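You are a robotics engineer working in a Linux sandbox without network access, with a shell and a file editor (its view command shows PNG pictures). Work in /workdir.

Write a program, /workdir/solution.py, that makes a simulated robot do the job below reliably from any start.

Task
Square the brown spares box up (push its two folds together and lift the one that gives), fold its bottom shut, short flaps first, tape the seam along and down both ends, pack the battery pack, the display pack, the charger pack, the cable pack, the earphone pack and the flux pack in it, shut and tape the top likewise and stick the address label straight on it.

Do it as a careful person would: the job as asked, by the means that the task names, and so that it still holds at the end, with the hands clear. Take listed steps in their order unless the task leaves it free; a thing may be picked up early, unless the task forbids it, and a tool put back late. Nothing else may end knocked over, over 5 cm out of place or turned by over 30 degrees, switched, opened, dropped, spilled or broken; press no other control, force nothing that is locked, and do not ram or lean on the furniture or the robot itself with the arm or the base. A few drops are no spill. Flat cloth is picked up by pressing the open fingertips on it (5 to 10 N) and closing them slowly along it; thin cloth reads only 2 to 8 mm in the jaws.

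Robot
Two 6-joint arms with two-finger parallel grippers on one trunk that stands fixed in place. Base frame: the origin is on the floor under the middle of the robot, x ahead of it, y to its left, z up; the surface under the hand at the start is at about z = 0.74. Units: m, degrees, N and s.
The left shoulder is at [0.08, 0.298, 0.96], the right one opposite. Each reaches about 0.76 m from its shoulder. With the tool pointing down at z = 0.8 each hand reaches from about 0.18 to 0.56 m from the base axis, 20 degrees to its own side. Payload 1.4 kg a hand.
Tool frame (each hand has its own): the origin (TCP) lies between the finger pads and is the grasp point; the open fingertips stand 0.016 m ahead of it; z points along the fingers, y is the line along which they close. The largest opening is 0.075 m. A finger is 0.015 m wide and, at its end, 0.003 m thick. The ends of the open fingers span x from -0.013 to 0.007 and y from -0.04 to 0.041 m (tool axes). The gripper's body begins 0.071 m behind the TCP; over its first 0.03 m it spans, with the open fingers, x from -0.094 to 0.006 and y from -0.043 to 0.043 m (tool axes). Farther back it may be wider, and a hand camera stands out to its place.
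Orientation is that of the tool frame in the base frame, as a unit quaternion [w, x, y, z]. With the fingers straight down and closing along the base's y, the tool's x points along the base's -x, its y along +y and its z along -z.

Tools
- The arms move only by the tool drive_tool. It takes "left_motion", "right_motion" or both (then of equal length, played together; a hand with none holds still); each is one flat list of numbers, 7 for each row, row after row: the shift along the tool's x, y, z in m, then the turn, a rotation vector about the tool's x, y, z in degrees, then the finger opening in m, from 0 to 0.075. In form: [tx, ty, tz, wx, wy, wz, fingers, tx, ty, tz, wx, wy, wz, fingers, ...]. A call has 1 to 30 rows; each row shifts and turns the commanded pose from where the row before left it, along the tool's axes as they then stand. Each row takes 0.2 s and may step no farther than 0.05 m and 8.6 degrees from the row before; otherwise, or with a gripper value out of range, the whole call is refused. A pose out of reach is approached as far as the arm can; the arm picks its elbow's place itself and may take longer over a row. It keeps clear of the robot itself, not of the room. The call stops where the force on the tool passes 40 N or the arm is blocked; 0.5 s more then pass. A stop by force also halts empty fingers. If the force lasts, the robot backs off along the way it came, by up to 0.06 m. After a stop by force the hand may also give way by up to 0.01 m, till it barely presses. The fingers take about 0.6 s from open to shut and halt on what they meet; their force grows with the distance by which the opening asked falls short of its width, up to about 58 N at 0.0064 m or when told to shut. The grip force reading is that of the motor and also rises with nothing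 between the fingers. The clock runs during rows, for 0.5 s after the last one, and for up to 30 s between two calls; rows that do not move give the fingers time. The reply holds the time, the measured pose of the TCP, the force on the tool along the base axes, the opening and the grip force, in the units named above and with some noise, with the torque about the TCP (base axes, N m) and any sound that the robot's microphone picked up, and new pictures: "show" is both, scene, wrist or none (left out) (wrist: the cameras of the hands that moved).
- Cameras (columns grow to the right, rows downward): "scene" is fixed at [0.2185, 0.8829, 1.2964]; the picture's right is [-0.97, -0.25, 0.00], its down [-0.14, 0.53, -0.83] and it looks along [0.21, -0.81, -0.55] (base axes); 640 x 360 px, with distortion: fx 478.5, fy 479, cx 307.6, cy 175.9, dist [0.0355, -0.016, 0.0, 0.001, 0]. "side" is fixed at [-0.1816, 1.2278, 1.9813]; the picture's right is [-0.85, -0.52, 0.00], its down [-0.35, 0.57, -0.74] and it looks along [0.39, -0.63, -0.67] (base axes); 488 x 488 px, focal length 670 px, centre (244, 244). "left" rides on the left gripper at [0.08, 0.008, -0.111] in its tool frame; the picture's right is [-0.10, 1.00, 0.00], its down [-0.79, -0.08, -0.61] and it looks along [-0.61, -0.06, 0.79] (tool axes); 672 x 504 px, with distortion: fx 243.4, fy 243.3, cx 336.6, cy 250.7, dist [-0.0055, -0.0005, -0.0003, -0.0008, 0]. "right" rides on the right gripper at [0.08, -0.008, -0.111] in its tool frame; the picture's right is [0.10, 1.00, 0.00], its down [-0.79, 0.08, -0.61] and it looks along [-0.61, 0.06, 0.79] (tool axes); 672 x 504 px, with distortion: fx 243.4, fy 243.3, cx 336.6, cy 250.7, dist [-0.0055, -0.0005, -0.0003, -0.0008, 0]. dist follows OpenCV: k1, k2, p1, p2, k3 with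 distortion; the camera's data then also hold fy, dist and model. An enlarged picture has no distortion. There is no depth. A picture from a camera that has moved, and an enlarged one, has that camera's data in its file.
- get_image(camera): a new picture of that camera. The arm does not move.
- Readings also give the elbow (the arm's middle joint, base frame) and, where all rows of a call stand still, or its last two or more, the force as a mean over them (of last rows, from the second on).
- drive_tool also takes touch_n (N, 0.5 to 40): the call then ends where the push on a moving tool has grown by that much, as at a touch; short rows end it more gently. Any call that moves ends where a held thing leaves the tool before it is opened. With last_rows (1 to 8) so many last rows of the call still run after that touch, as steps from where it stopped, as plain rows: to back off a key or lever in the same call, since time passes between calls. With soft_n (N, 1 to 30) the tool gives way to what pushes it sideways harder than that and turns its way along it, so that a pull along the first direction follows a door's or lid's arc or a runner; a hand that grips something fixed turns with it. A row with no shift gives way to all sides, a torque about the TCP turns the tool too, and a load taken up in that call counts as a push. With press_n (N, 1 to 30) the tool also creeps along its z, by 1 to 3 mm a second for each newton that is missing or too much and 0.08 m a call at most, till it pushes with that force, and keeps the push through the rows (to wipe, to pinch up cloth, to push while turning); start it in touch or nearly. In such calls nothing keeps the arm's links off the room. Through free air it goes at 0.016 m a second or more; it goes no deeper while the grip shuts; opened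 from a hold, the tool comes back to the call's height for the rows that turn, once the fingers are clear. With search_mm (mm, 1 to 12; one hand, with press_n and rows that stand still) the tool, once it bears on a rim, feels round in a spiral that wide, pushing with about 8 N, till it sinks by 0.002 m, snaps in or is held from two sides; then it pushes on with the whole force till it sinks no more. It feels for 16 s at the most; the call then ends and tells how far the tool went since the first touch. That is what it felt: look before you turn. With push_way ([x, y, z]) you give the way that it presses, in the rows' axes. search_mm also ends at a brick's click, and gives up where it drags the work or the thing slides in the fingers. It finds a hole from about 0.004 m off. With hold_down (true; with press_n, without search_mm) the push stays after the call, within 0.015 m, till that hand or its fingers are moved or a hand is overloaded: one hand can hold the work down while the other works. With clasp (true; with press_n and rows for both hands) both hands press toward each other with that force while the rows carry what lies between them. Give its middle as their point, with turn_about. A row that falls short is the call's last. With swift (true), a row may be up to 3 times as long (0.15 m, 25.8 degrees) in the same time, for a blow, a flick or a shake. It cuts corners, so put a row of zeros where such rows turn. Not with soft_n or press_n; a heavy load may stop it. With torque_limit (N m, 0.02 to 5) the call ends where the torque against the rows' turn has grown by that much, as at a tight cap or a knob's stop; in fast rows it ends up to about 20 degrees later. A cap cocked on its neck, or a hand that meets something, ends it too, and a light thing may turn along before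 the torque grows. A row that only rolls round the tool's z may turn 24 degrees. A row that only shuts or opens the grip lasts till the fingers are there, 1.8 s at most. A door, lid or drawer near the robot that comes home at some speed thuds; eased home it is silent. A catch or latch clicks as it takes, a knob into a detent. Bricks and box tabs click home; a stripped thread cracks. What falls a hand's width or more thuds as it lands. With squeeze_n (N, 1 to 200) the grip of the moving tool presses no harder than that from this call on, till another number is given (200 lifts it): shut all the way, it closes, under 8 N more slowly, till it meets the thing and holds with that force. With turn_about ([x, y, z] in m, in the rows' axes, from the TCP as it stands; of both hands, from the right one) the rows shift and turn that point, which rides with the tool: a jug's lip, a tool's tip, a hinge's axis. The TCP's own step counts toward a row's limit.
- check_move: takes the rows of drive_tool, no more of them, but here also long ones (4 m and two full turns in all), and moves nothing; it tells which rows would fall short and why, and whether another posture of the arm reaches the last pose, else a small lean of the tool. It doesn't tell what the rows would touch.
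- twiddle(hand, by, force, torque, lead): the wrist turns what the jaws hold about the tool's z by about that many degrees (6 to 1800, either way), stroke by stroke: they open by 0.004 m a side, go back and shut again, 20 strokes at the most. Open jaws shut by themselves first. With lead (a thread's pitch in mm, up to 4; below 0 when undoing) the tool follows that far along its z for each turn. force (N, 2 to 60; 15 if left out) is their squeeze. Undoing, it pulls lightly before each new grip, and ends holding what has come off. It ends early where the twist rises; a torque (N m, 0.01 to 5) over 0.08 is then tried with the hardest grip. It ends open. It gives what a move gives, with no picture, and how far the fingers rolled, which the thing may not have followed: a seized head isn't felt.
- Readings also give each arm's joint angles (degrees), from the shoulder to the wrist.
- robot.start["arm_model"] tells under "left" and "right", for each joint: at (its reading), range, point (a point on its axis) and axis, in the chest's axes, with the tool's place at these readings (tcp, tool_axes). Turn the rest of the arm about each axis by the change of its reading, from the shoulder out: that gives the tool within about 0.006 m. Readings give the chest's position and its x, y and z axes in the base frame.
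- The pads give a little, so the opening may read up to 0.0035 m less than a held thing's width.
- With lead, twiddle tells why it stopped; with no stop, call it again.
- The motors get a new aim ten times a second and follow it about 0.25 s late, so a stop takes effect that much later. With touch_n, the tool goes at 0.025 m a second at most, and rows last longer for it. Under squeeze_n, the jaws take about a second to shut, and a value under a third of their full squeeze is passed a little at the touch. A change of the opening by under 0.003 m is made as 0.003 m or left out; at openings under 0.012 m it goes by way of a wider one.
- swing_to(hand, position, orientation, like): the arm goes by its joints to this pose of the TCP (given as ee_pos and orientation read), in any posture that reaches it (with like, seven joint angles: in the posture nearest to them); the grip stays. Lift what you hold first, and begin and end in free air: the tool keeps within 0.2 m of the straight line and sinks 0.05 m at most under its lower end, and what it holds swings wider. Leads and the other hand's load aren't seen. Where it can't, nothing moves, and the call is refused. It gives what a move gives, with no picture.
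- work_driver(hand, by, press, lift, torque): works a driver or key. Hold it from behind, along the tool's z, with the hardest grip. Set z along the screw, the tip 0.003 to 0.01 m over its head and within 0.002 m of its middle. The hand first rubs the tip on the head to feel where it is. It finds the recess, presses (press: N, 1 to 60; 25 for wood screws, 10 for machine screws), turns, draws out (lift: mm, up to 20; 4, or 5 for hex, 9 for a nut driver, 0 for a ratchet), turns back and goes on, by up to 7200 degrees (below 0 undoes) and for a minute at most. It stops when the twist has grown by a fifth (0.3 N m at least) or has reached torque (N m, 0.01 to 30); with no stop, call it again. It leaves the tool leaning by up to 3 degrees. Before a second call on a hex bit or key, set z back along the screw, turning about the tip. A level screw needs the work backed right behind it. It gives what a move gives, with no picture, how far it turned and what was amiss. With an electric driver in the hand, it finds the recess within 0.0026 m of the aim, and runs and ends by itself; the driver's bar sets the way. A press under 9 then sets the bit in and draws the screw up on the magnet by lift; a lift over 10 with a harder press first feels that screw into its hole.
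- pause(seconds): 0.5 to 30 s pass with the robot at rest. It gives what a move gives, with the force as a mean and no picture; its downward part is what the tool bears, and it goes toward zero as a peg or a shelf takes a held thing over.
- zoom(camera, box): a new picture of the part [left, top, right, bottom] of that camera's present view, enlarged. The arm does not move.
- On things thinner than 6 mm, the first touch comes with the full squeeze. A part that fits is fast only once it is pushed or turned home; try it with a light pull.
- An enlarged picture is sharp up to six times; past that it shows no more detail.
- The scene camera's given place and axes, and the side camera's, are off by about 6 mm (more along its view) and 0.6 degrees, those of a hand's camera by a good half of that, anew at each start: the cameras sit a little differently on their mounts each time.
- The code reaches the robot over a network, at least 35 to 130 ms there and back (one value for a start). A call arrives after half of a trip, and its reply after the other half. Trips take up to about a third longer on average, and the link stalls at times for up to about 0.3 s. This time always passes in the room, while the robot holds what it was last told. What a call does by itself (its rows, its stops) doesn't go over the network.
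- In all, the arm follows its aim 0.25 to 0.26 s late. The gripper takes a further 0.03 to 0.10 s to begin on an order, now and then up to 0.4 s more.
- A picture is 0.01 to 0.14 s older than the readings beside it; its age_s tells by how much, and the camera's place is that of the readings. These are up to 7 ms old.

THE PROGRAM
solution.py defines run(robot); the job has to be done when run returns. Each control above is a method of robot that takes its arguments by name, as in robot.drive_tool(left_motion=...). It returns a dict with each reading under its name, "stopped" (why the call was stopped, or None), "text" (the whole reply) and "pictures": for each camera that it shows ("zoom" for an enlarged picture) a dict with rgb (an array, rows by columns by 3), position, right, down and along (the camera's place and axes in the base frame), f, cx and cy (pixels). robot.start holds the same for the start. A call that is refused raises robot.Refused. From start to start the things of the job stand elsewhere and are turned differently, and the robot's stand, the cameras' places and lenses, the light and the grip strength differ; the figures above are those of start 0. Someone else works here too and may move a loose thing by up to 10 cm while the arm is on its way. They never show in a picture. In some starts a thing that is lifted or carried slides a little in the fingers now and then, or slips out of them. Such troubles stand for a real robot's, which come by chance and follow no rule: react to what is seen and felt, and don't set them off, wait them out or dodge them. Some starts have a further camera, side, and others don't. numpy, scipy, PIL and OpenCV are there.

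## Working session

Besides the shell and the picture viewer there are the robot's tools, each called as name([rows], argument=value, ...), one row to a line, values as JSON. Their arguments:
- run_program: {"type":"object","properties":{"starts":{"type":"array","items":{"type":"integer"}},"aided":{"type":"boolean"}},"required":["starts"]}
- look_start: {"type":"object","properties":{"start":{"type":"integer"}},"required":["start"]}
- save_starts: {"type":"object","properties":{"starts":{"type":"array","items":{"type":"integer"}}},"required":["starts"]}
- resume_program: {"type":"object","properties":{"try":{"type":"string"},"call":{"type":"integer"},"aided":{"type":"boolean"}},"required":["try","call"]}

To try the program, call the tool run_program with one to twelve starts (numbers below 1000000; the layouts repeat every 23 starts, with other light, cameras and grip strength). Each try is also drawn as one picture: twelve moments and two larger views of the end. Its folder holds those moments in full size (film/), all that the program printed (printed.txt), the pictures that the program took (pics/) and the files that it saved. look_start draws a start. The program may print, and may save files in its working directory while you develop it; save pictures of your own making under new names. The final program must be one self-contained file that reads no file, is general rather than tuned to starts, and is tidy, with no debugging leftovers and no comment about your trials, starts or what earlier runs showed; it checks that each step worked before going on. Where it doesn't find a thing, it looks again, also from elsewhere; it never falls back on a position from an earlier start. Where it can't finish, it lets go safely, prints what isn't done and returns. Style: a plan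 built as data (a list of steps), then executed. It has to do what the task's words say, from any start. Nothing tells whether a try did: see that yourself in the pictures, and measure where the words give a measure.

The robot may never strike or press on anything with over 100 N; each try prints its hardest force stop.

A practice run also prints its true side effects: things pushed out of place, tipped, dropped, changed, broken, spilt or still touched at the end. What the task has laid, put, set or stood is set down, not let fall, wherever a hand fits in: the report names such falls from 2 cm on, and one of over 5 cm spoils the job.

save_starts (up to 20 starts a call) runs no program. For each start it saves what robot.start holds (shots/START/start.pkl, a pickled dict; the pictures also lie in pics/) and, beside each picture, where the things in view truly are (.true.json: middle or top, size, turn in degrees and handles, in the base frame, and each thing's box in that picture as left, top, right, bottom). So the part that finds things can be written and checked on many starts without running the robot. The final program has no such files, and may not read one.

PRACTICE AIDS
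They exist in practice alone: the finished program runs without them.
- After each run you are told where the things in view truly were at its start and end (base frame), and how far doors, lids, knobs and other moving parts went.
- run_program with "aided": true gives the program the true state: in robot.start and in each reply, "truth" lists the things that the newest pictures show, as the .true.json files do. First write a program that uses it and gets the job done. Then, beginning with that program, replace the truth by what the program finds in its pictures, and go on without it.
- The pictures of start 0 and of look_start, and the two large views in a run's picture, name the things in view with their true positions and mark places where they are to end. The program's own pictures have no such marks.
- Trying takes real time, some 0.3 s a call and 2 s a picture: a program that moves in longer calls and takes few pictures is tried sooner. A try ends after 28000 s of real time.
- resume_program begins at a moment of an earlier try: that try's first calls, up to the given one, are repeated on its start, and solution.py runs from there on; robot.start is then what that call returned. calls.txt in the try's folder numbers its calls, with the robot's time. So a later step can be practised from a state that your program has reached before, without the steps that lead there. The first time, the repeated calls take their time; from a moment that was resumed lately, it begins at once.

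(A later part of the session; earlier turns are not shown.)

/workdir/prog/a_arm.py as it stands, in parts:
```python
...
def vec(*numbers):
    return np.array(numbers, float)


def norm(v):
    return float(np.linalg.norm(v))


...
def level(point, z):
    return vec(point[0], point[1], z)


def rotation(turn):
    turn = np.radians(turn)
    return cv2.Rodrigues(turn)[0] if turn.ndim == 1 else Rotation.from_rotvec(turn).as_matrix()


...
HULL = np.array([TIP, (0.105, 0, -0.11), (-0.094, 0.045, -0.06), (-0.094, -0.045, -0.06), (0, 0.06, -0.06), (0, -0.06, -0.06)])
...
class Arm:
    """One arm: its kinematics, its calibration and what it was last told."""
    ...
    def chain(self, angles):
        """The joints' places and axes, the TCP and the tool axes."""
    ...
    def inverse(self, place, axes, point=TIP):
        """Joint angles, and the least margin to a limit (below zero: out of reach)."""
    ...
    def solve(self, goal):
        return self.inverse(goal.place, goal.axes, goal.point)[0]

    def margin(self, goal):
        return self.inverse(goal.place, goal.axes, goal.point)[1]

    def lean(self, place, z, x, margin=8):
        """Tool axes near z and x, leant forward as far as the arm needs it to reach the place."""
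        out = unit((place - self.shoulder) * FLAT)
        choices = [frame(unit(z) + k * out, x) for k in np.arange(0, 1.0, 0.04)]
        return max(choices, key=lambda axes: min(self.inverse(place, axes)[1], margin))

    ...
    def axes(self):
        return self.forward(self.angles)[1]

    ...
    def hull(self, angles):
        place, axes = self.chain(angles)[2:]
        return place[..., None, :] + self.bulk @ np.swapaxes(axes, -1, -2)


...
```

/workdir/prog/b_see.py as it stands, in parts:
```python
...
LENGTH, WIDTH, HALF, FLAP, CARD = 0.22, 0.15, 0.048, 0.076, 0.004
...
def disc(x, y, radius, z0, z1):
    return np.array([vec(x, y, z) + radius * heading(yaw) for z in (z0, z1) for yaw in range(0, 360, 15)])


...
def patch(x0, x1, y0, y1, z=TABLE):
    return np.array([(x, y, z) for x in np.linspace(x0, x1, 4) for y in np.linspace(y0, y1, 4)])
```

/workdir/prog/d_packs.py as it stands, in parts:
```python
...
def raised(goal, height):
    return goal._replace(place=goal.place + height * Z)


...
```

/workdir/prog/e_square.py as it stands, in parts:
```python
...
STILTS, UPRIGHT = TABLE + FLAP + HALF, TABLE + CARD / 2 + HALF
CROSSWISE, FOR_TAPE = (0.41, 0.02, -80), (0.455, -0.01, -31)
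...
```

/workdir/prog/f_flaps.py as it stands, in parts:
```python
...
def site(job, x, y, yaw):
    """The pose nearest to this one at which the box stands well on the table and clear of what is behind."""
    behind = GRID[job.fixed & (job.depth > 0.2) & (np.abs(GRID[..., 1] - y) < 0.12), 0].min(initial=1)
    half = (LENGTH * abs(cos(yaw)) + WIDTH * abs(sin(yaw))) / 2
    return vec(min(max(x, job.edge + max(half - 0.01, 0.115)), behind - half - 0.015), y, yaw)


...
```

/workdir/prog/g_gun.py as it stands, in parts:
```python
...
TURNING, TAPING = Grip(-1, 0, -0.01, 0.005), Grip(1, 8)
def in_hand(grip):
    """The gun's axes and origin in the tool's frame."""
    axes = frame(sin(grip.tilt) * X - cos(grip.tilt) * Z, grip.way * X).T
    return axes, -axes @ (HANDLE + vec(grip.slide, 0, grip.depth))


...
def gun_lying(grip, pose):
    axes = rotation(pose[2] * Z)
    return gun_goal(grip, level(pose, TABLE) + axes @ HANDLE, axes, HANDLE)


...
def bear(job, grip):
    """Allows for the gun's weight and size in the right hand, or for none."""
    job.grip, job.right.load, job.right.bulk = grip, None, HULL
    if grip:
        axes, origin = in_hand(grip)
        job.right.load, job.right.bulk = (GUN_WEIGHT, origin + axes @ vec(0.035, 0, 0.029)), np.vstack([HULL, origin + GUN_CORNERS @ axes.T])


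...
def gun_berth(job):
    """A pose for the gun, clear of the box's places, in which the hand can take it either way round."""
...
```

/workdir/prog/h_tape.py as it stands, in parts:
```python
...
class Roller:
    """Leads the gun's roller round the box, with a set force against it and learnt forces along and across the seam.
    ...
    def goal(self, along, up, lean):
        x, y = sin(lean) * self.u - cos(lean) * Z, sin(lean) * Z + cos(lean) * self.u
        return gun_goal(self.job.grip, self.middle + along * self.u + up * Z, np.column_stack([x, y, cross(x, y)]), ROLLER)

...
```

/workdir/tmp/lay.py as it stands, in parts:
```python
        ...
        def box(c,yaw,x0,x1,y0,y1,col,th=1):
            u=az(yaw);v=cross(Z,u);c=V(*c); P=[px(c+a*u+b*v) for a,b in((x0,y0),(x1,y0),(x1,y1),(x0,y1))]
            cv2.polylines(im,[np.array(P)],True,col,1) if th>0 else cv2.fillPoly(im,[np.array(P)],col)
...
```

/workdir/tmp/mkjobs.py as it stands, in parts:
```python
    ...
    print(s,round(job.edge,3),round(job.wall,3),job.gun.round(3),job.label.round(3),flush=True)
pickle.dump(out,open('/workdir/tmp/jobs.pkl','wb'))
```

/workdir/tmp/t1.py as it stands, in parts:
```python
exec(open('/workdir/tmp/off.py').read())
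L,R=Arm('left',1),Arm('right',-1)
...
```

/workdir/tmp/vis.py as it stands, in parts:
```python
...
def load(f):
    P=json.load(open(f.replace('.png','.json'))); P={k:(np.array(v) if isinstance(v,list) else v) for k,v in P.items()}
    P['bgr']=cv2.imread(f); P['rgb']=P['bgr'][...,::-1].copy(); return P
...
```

```bash
cd /workdir && cat > tmp/q.py <<'E'
exec(open('/workdir/tmp/off.py').read())
import types
J=pickle.load(open('tmp/jobs.pkl','rb'))
G=np.concatenate([patch(-0.154,-0.02,-0.03,-0.008,0.029),patch(0,0.154,-0.063,-0.005,0),patch(0,0.154,-0.063,-0.005,0.055),disc(0.039,0.0075,0.055,0,0.055)])
def sim(job,q0,q1,floor):
    arm=job.right; rows=int(np.abs(q1-q0).max()/6)+2; least=min(floor,arm.hull(q1)[:,2].min(),arm.hull(q0)[:,2].min())-0.002; path=np.linspace(q0,q1,rows+1)
    for row in path:
        while arm.hull(row)[:,2].min()<least and row[1]>-60: row[1]-=0.5
    A,o=in_hand(job.grip); box=[];wall=[]
    for q in path:
        P,_,p,R=arm.chain(q); pts=np.r_[p+(o+G@A.T)@R.T,p+HULL@R.T]; d=(pts-level(job.box,0))@rotation(job.box[2]*Z); d[:,2]-=job.middle+HALF+0.05
        box.append(np.linalg.norm(np.maximum(np.c_[np.abs(d[:,:2])-(0.114,0.079),d[:,2]],0),axis=1).min()); wall.append(min(pts[:,1].min(),P[3][1]-0.05,P[4][1]-0.05)-job.wall)
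    return round(min(box)*1000),round(min(wall)*1000),round(least,2)
for s,j in sorted(J.items()):
    job=types.SimpleNamespace(**j); arm=job.right=Arm('right',-1); b=gun_berth(job); job.box=vec(*site(job,*FOR_TAPE),90)+vec(0,-0.015,0,0); bear(job,TAPING); out=[]
    for job.middle,fl in ((STILTS,0.99),(UPRIGHT,0.915)):
        r=Roller(job); g=raised(gun_lying(TAPING,b),0.11); pre=r.goal(0.17,0.07,0)
        over=level(g.place,fl+0.01); q0=arm.inverse(over,arm.lean(over,g.axes[:,2],g.axes[:,0]))
        out+=[sim(job,arm.solve(g),arm.solve(r.goal(0.2,0.01,0)),0.84),round(q0[1]),round(arm.margin(pre)),sim(job,q0[0],arm.solve(pre),fl-0.01),'|']
    print(s,b[2],*out)
E
python3 tmp/q.py
```

```text
0 -50.0 (0, 60, 0.84) 9 11 (45, 61, np.float64(0.97)) | (47, 59, np.float64(0.84)) 9 35 (45, 61, np.float64(0.9)) |
1 50.0 (0, 71, 0.84) 8 11 (12, 75, np.float64(0.97)) | (0, 71, np.float64(0.84)) 8 35 (4, 75, np.float64(0.89)) |
2 50.0 (0, 43, 0.84) 9 11 (0, 43, np.float64(0.97)) | (0, 43, np.float64(0.84)) 10 35 (0, 41, np.float64(0.9)) |
3 50.0 (0, 78, 0.84) 8 11 (1, 76, np.float64(0.97)) | (0, 78, np.float64(0.84)) 8 35 (0, 76, np.float64(0.9)) |
4 -40.0 (0, 79, 0.84) 10 11 (26, 79, np.float64(0.97)) | (18, 78, np.float64(0.84)) 15 35 (32, 78, np.float64(0.9)) |
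5 60.0 (0, 93, 0.84) 10 11 (0, 91, np.float64(0.97)) | (0, 93, np.float64(0.84)) 12 35 (0, 91, np.float64(0.9)) |
6 -50.0 (22, 80, 0.84) 10 11 (45, 82, np.float64(0.97)) | (56, 80, np.float64(0.84)) 9 35 (45, 82, np.float64(0.9)) |
7 50.0 (0, 44, 0.84) 8 11 (7, 44, np.float64(0.97)) | (0, 44, np.float64(0.84)) 8 35 (2, 44, np.float64(0.9)) |
8 -40.0 (0, 126, 0.84) 8 11 (41, 126, np.float64(0.97)) | (22, 125, np.float64(0.84)) 11 35 (45, 125, np.float64(0.9)) |
9 -40.0 (0, 78, 0.84) 8 4 (45, 75, np.float64(0.97)) | (15, 76, np.float64(0.84)) 8 35 (45, 75, np.float64(0.9)) |
10 -40.0 (0, 151, 0.84) 9 11 (7, 151, np.float64(0.97)) | (0, 151, np.float64(0.84)) 24 35 (7, 150, np.float64(0.9)) |
11 -40.0 (0, 72, 0.84) 8 11 (45, 72, np.float64(0.97)) | (14, 71, np.float64(0.84)) 8 35 (45, 71, np.float64(0.9)) |
14 -40.0 (0, 65, 0.84) 8 11 (45, 64, np.float64(0.97)) | (30, 63, np.float64(0.84)) 8 35 (45, 63, np.float64(0.9)) |
15 50.0 (0, 71, 0.84) 9 11 (0, 69, np.float64(0.97)) | (0, 71, np.float64(0.84)) 11 35 (0, 69, np.float64(0.9)) |
17 -50.0 (0, 92, 0.84) 9 11 (6, 93, np.float64(0.97)) | (0, 92, np.float64(0.84)) 22 35 (8, 94, np.float64(0.9)) |
20 -40.0 (0, 107, 0.84) 9 35 (45, 106, np.float64(0.97)) | (28, 107, np.float64(0.84)) 9 35 (45, 106, np.float64(0.9)) |
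21 50.0 (0, 95, 0.84) 10 11 (0, 94, np.float64(0.97)) | (0, 95, np.float64(0.84)) 13 35 (0, 93, np.float64(0.9)) |
22 50.0 (0, 87, 0.84) 10 11 (0, 87, np.float64(0.97)) | (0, 87, np.float64(0.84)) 11 35 (0, 85, np.float64(0.9)) |
```

```bash
cd /workdir && wc -l prog/*.py && cat prog/a_arm.py
```

```text
  340 prog/a_arm.py
  369 prog/b_see.py
  133 prog/c_job.py
  156 prog/d_packs.py
  113 prog/dev.py
  251 prog/e_square.py
  132 prog/f_flaps.py
  131 prog/g_gun.py
  154 prog/h_tape.py
   20 prog/z_plan.py
 1799 total
"""Sets up the brown spares box, packs it, tapes it shut and labels it.

The job is the list PLAN at the end of this file. All places are measured with the two hand
cameras, by fitting the outlines of known shapes. Units are metres, degrees and newtons.
"""
from collections import namedtuple

import cv2
import numpy as np
from scipy.spatial.transform import Rotation

# ---------------------------------------------------------------- geometry

X, Y, Z = np.eye(3)
FLAT = X + Y
TABLE = 0.74


class Trouble(Exception):
    """A step did not work."""


def vec(*numbers):
    return np.array(numbers, float)


def norm(v):
    return float(np.linalg.norm(v))


def unit(v):
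    return np.asarray(v, float) / norm(v)


def cross(a, b):
    return vec(a[1] * b[2] - a[2] * b[1], a[2] * b[0] - a[0] * b[2], a[0] * b[1] - a[1] * b[0])


def sin(angle):
    return np.sin(np.radians(angle))


def cos(angle):
    return np.cos(np.radians(angle))


def atan(y, x):
    return np.degrees(np.arctan2(y, x))


def wrap(angle, period=360):
    return (angle + period / 2) % period - period / 2


def heading(yaw):
    return vec(cos(yaw), sin(yaw), 0)


def yaw_of(v):
    return atan(v[1], v[0])


def level(point, z):
    return vec(point[0], point[1], z)


def rotation(turn):
    turn = np.radians(turn)
    return cv2.Rodrigues(turn)[0] if turn.ndim == 1 else Rotation.from_rotvec(turn).as_matrix()


def turn_of(matrix):
    return np.degrees(Rotation.from_matrix(matrix).as_rotvec())


def frame(z, x):
    """The orientation with this z axis whose x axis is nearest to x."""
    z = unit(z)
    x = unit(x - z * (x @ z))
    return np.column_stack([x, cross(z, x), z])


# ---------------------------------------------------------------- the arms

LOW = vec(-148, -88, 2, -88, 2, -118)
HIGH = vec(173, 118, 175, 88, 178, 118)
REST = vec(0, 0, 90, 0, 90, 0)
LINKS = np.array([(0.02, 0, 0), (0, 0, 0.264), (0.245, 0, 0.06), (0.074, 0, 0), (0, 0, 0), (0.1663, 0, -0.044)])
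FRICTION = vec(0.24, 0.95, 0.76, 1.06, 1.0, 0.71)
STIFFNESS = np.radians(vec(80, 80, 80, 10, 10, 10))
# How far off the joints' zeros, the camera's turn and shift, and the shoulder's turn and shift may be.
DOUBT = vec(0.6, 0.6, 0.7, 2.5, 2.5, 3, 0.4, 0.4, 0.3, 0.004, 0.0025, 0.005, 0.5, 0.7, 0.1, 0.008, 0.005, 0.004)
TIP = vec(0, 0, 0.016)
OPEN = 0.075
HULL = np.array([TIP, (0.105, 0, -0.11), (-0.094, 0.045, -0.06), (-0.094, -0.045, -0.06), (0, 0.06, -0.06), (0, -0.06, -0.06)])
CLEAR, LOW_CLEAR = 0.955, 0.855

Goal = namedtuple('Goal', 'place axes opening force point', defaults=(None, None, TIP))
Goal.__doc__ = 'Where a point of the tool is to be, with the tool axes, the opening and the force that it exerts.'


class Arm:
    """One arm: its kinematics, its calibration and what it was last told."""

    def __init__(self, name, side):
        self.name, self.side = name, side
        self.shoulder = vec(0.06, 0.3 * side, 0.96)
        self.errors, self.doubt, self.stand = np.zeros(len(DOUBT)), np.diag(DOUBT), np.eye(3)
        self.reading = self.sent = self.wanted = None
        self.opening = self.width = OPEN
        self.load, self.bulk, self.adrift, self.cast = None, HULL, True, np.zeros(3)

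    def ideal(self):
        return Arm(self.name, self.side)

    def correct(self, change, doubt):
        self.errors, self.doubt = self.errors + change, doubt
        self.stand, self.shoulder = rotation(self.errors[12:15]), self.shoulder + change[15:]

    def chain(self, angles):
        """The joints' places and axes, the TCP and the tool axes."""
        s = -self.side
        place, axes, points, lines = self.shoulder, self.stand, [], []
        for axis, angle, link in zip((s * Z, Y, Y, Y, -s * Z, s * X), (angles - REST).T, LINKS):
            points.append(place)
            lines.append(axes @ axis)
            axes = axes @ rotation(np.multiply.outer(angle, axis))
            place = place + axes @ link
        return points, lines, place, axes @ np.column_stack([-Z, Y, X])

    def forward(self, angles, point=TIP):
        place, axes = self.chain(angles)[2:]
        return place + axes @ point, axes

    def inverse(self, place, axes, point=TIP):
        """Joint angles, and the least margin to a limit (below zero: out of reach)."""
        s = -self.side
        axes = self.stand.T @ axes
        wrist = (place - self.shoulder) @ self.stand - axes @ (point + vec(0.044, 0, 0.1663))
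        out = unit(wrist * FLAT)
        across, z = cross(Z, out), axes[:, 2]
        pitch, yaw = atan(-z[2], z @ out), np.degrees(np.arcsin(np.clip(z @ across, -1, 1)))
        r, h = wrist @ out - 0.02 - 0.074 * cos(pitch), wrist[2] + 0.074 * sin(pitch)
        upper, fore = 0.264, np.hypot(0.245, 0.06)
        spare = upper + fore - 0.005 - np.hypot(r, h)
        span = np.clip(np.hypot(r, h), 0.03, upper + fore - 0.004)
        lift = 90 - atan(h, r) - np.degrees(np.arccos((upper ** 2 + span ** 2 - fore ** 2) / (2 * upper * span)))
        elbow = 180 + atan(0.06, 0.245) - np.degrees(np.arccos((upper ** 2 + fore ** 2 - span ** 2) / (2 * upper * fore)))
        up = cross(out * cos(pitch) - Z * sin(pitch), across)
        roll = atan(-axes[:, 0] @ cross(z, up), -axes[:, 0] @ up)
        angles = vec(s * yaw_of(out), lift, elbow, wrap(pitch - lift - elbow + 90), 90 - s * yaw, s * roll)
        read = angles - self.errors[:6]
        return angles, min((read - LOW).min(), (HIGH - read).min(), spare * 1000)

    def solve(self, goal):
        return self.inverse(goal.place, goal.axes, goal.point)[0]

    def margin(self, goal):
        return self.inverse(goal.place, goal.axes, goal.point)[1]

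    def lean(self, place, z, x, margin=8):
        """Tool axes near z and x, leant forward as far as the arm needs it to reach the place."""
        out = unit((place - self.shoulder) * FLAT)
        choices = [frame(unit(z) + k * out, x) for k in np.arange(0, 1.0, 0.04)]
        return max(choices, key=lambda axes: min(self.inverse(place, axes)[1], margin))

    def jacobian(self, angles, point):
        points, lines, place, axes = self.chain(angles)
        return np.cross(lines, place + axes @ point - points)

    def force_for(self, shift, point=TIP):
        """The force that would move this point of the tool by that much against the soft joints."""
        lever = self.jacobian(self.wanted, point)
        return np.linalg.solve(np.radians(lever.T / STIFFNESS @ lever), shift)

    @property
    def angles(self):
        return self.reading + self.errors[:6]

    @property
    def axes(self):
        return self.forward(self.angles)[1]

    def at(self, point=TIP):
        return self.forward(self.angles, point)[0]

    def goal(self, point=TIP):
        return Goal(*self.forward(self.wanted, point), self.opening, None, point)

    def hull(self, angles):
        place, axes = self.chain(angles)[2:]
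        return place[..., None, :] + self.bulk @ np.swapaxes(axes, -1, -2)


class Body:
    """Both arms, driven in joint angles with allowance for friction, load and the wanted force."""

    def __init__(self, robot):
        self.robot = robot
        self.left, self.right = self.arms = Arm('left', 1), Arm('right', -1)
        self.reply = None
        self.take(robot.start)
        self.settle()

    def take(self, reply):
        self.reply = reply
        for arm in self.arms:
            w, *xyz = reply[arm.name + '_orientation']
            posed = arm.ideal().inverse(vec(*reply[arm.name + '_ee_pos']), Rotation.from_quat(xyz + [w]).as_matrix(), 0 * TIP)[0]
            joints = np.delete(vec(*reply[arm.name + '_joint angles']), 2)
            arm.reading = joints + np.clip(posed - joints, -0.3, 0.3) / 2
            arm.width = reply[arm.name + '_grip_width']

    def settle(self):
        """After a stop the robot's command is the measured pose."""
        for arm in self.arms:
            arm.sent, arm.wanted, arm.adrift = arm.reading, arm.angles, True

    def call(self, control, **arguments):
        reply = getattr(self.robot, control)(**arguments)
        if 'left_ee_pos' in reply:
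            self.take(reply)
        return reply

    def heard(self, sound):
        return any(line.startswith('heard') and sound in line for line in self.reply['text'].split('\n'))

    def pause(self, seconds):
        self.call('pause', seconds=seconds)

    def anchor(self, arm):
        """Sends the command once as a pose, so that the rows that follow count from a known one."""
        place, axes = arm.ideal().chain(arm.sent)[2:]
        *xyz, w = Rotation.from_matrix(axes).as_quat().tolist()
        try:
            self.call('swing_to', hand=arm.name, position=place.tolist(), orientation=[w] + xyz,
                      like=np.insert(arm.sent, 2, 0).tolist())
            arm.adrift = False
        except self.robot.Refused:
            pass

    def send(self, plans, **options):
        """Plays lists of (motor angles, opening), one for each arm. False if the robot stopped."""
        rows, stops = {arm: [] for arm in plans}, {arm: [arm.sent] for arm in plans}
        for stage in zip(*plans.values()):
            parts = 1
            for arm, (angles, _) in zip(plans, stage):
                (p, a), (q, b) = arm.chain(stops[arm][-1])[2:], arm.chain(angles)[2:]
                parts = max(parts, int(norm(q - p) / 0.043) + 1, int(norm(turn_of(a.T @ b)) / 7.6) + 1)
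            for arm, (angles, opening) in zip(plans, stage):
                for step in np.linspace(stops[arm][-1], angles, parts + 1)[1:]:
                    (p, a), (q, b) = arm.chain(stops[arm][-1])[2:], arm.chain(step)[2:]
                    rows[arm].append([*(a.T @ (q - p)), *turn_of(a.T @ b), opening])
                    stops[arm].append(step)
        count = len(next(iter(rows.values())))
        for first in range(0, count, 30):
            last = min(first + 30, count)
            for arm in plans:
                options[arm.name + '_motion'] = np.ravel(rows[arm][first:last]).tolist()
                arm.sent, arm.opening = stops[arm][last], rows[arm][last - 1][6]
            if self.call('drive_tool', **options)['stopped']:
                self.settle()
                return False
        return True

    def drive(self, paths):
        """Plays lists of (true joint angles, goal or None), one for each arm."""
        plans = {}
        for arm, path in paths.items():
            at, lead, opening, plans[arm] = arm.angles, np.zeros(6), arm.opening, []
            for angles, goal in path:
                moving = np.abs(angles - at) > 0.08
                lead, at = np.where(moving, FRICTION * np.sign(angles - at), lead), np.where(moving, angles, at)
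                motors = angles + lead - arm.errors[:6]
                if arm.load:
                    motors += arm.jacobian(angles, arm.load[1]) @ (arm.load[0] * Z) / STIFFNESS
                if goal and goal.force is not None:
                    motors += arm.jacobian(angles, goal.point) @ goal.force / STIFFNESS
                if goal and goal.opening is not None:
                    opening = float(np.clip(goal.opening, 0, OPEN))
                plans[arm].append((np.clip(motors, LOW + 0.3, HIGH - 0.3), opening))
            arm.wanted = path[-1][0]
        return self.send(plans)

    def play(self, paths):
        """Plays lists of goals, one row for each goal."""
        return self.drive({arm: [(arm.solve(goal), goal) for goal in path] for arm, path in paths.items()})

    def move(self, goals, step=0.03, rows=1):
        """Goes straight to the goals."""
        starts = {arm: arm.goal(goal.point) for arm, goal in goals.items()}
        turns = {arm: turn_of(starts[arm].axes.T @ goal.axes) for arm, goal in goals.items()}
        for arm, goal in goals.items():
            rows = max(rows, int(norm(goal.place - starts[arm].place) / step) + 1, int(norm(turns[arm]) / 7) + 1)
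        return self.play({arm: [goal._replace(place=starts[arm].place * (1 - k) + goal.place * k,
                                              axes=starts[arm].axes @ rotation(turns[arm] * k))
                                for k in np.linspace(0, 1, rows + 1)[1:]] for arm, goal in goals.items()})

    def swing(self, targets, floor=CLEAR):
        """Goes by the joints to these angles, keeping the hands above the floor between the ends."""
        rows = max(int(np.abs(angles - arm.wanted).max() / 6) + 2 for arm, angles in targets.items())
        paths = {}
        for arm, angles in targets.items():
            least = min(floor, arm.hull(angles)[:, 2].min(), arm.hull(arm.wanted)[:, 2].min()) - 0.002
            path = np.linspace(arm.wanted, angles, rows + 1)[1:]
            for row in path:
                while arm.hull(row)[:, 2].min() < least and row[1] > -60:
                    row[1] -= 0.5
            paths[arm] = [(row, None) for row in path] + [(angles, None)]
        return self.drive(paths)

    def rise(self, *arms, height=CLEAR + 0.01):
        """Lifts the hands straight up, out of everything on the table."""
        paths = {}
        for arm in arms:
            place, axes = arm.forward(arm.wanted)
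            if arm.hull(arm.wanted)[:, 2].min() < height - 0.012:
                places = np.linspace(place, level(place, max(height, place[2] + 0.01)), 8)[1:]
                paths[arm] = [Goal(p, arm.lean(p, axes[:, 2], axes[:, 0], 2)) for p in places]
        done = not paths or self.play(paths)
        for arm in arms:
            if done and arm.adrift:
                self.anchor(arm)
        return done

    def hover(self, goals, height=CLEAR + 0.01):
        """Brings the hands over their goals, clear of everything on the table."""
        self.rise(*goals, height=height)
        targets = {}
        for arm, goal in goals.items():
            over = level(goal.place + goal.axes @ (TIP - goal.point), max(height, goal.place[2]))
            targets[arm] = arm.inverse(over, arm.lean(over, goal.axes[:, 2], goal.axes[:, 0]))[0]
            if goal.opening is not None:
                arm.opening = goal.opening
        return self.swing(targets, height - 0.01)

    def grip(self, arm, opening, **options):
        return self.send({arm: [(arm.sent, float(np.clip(opening, 0, OPEN)))] * 2}, **options)
```

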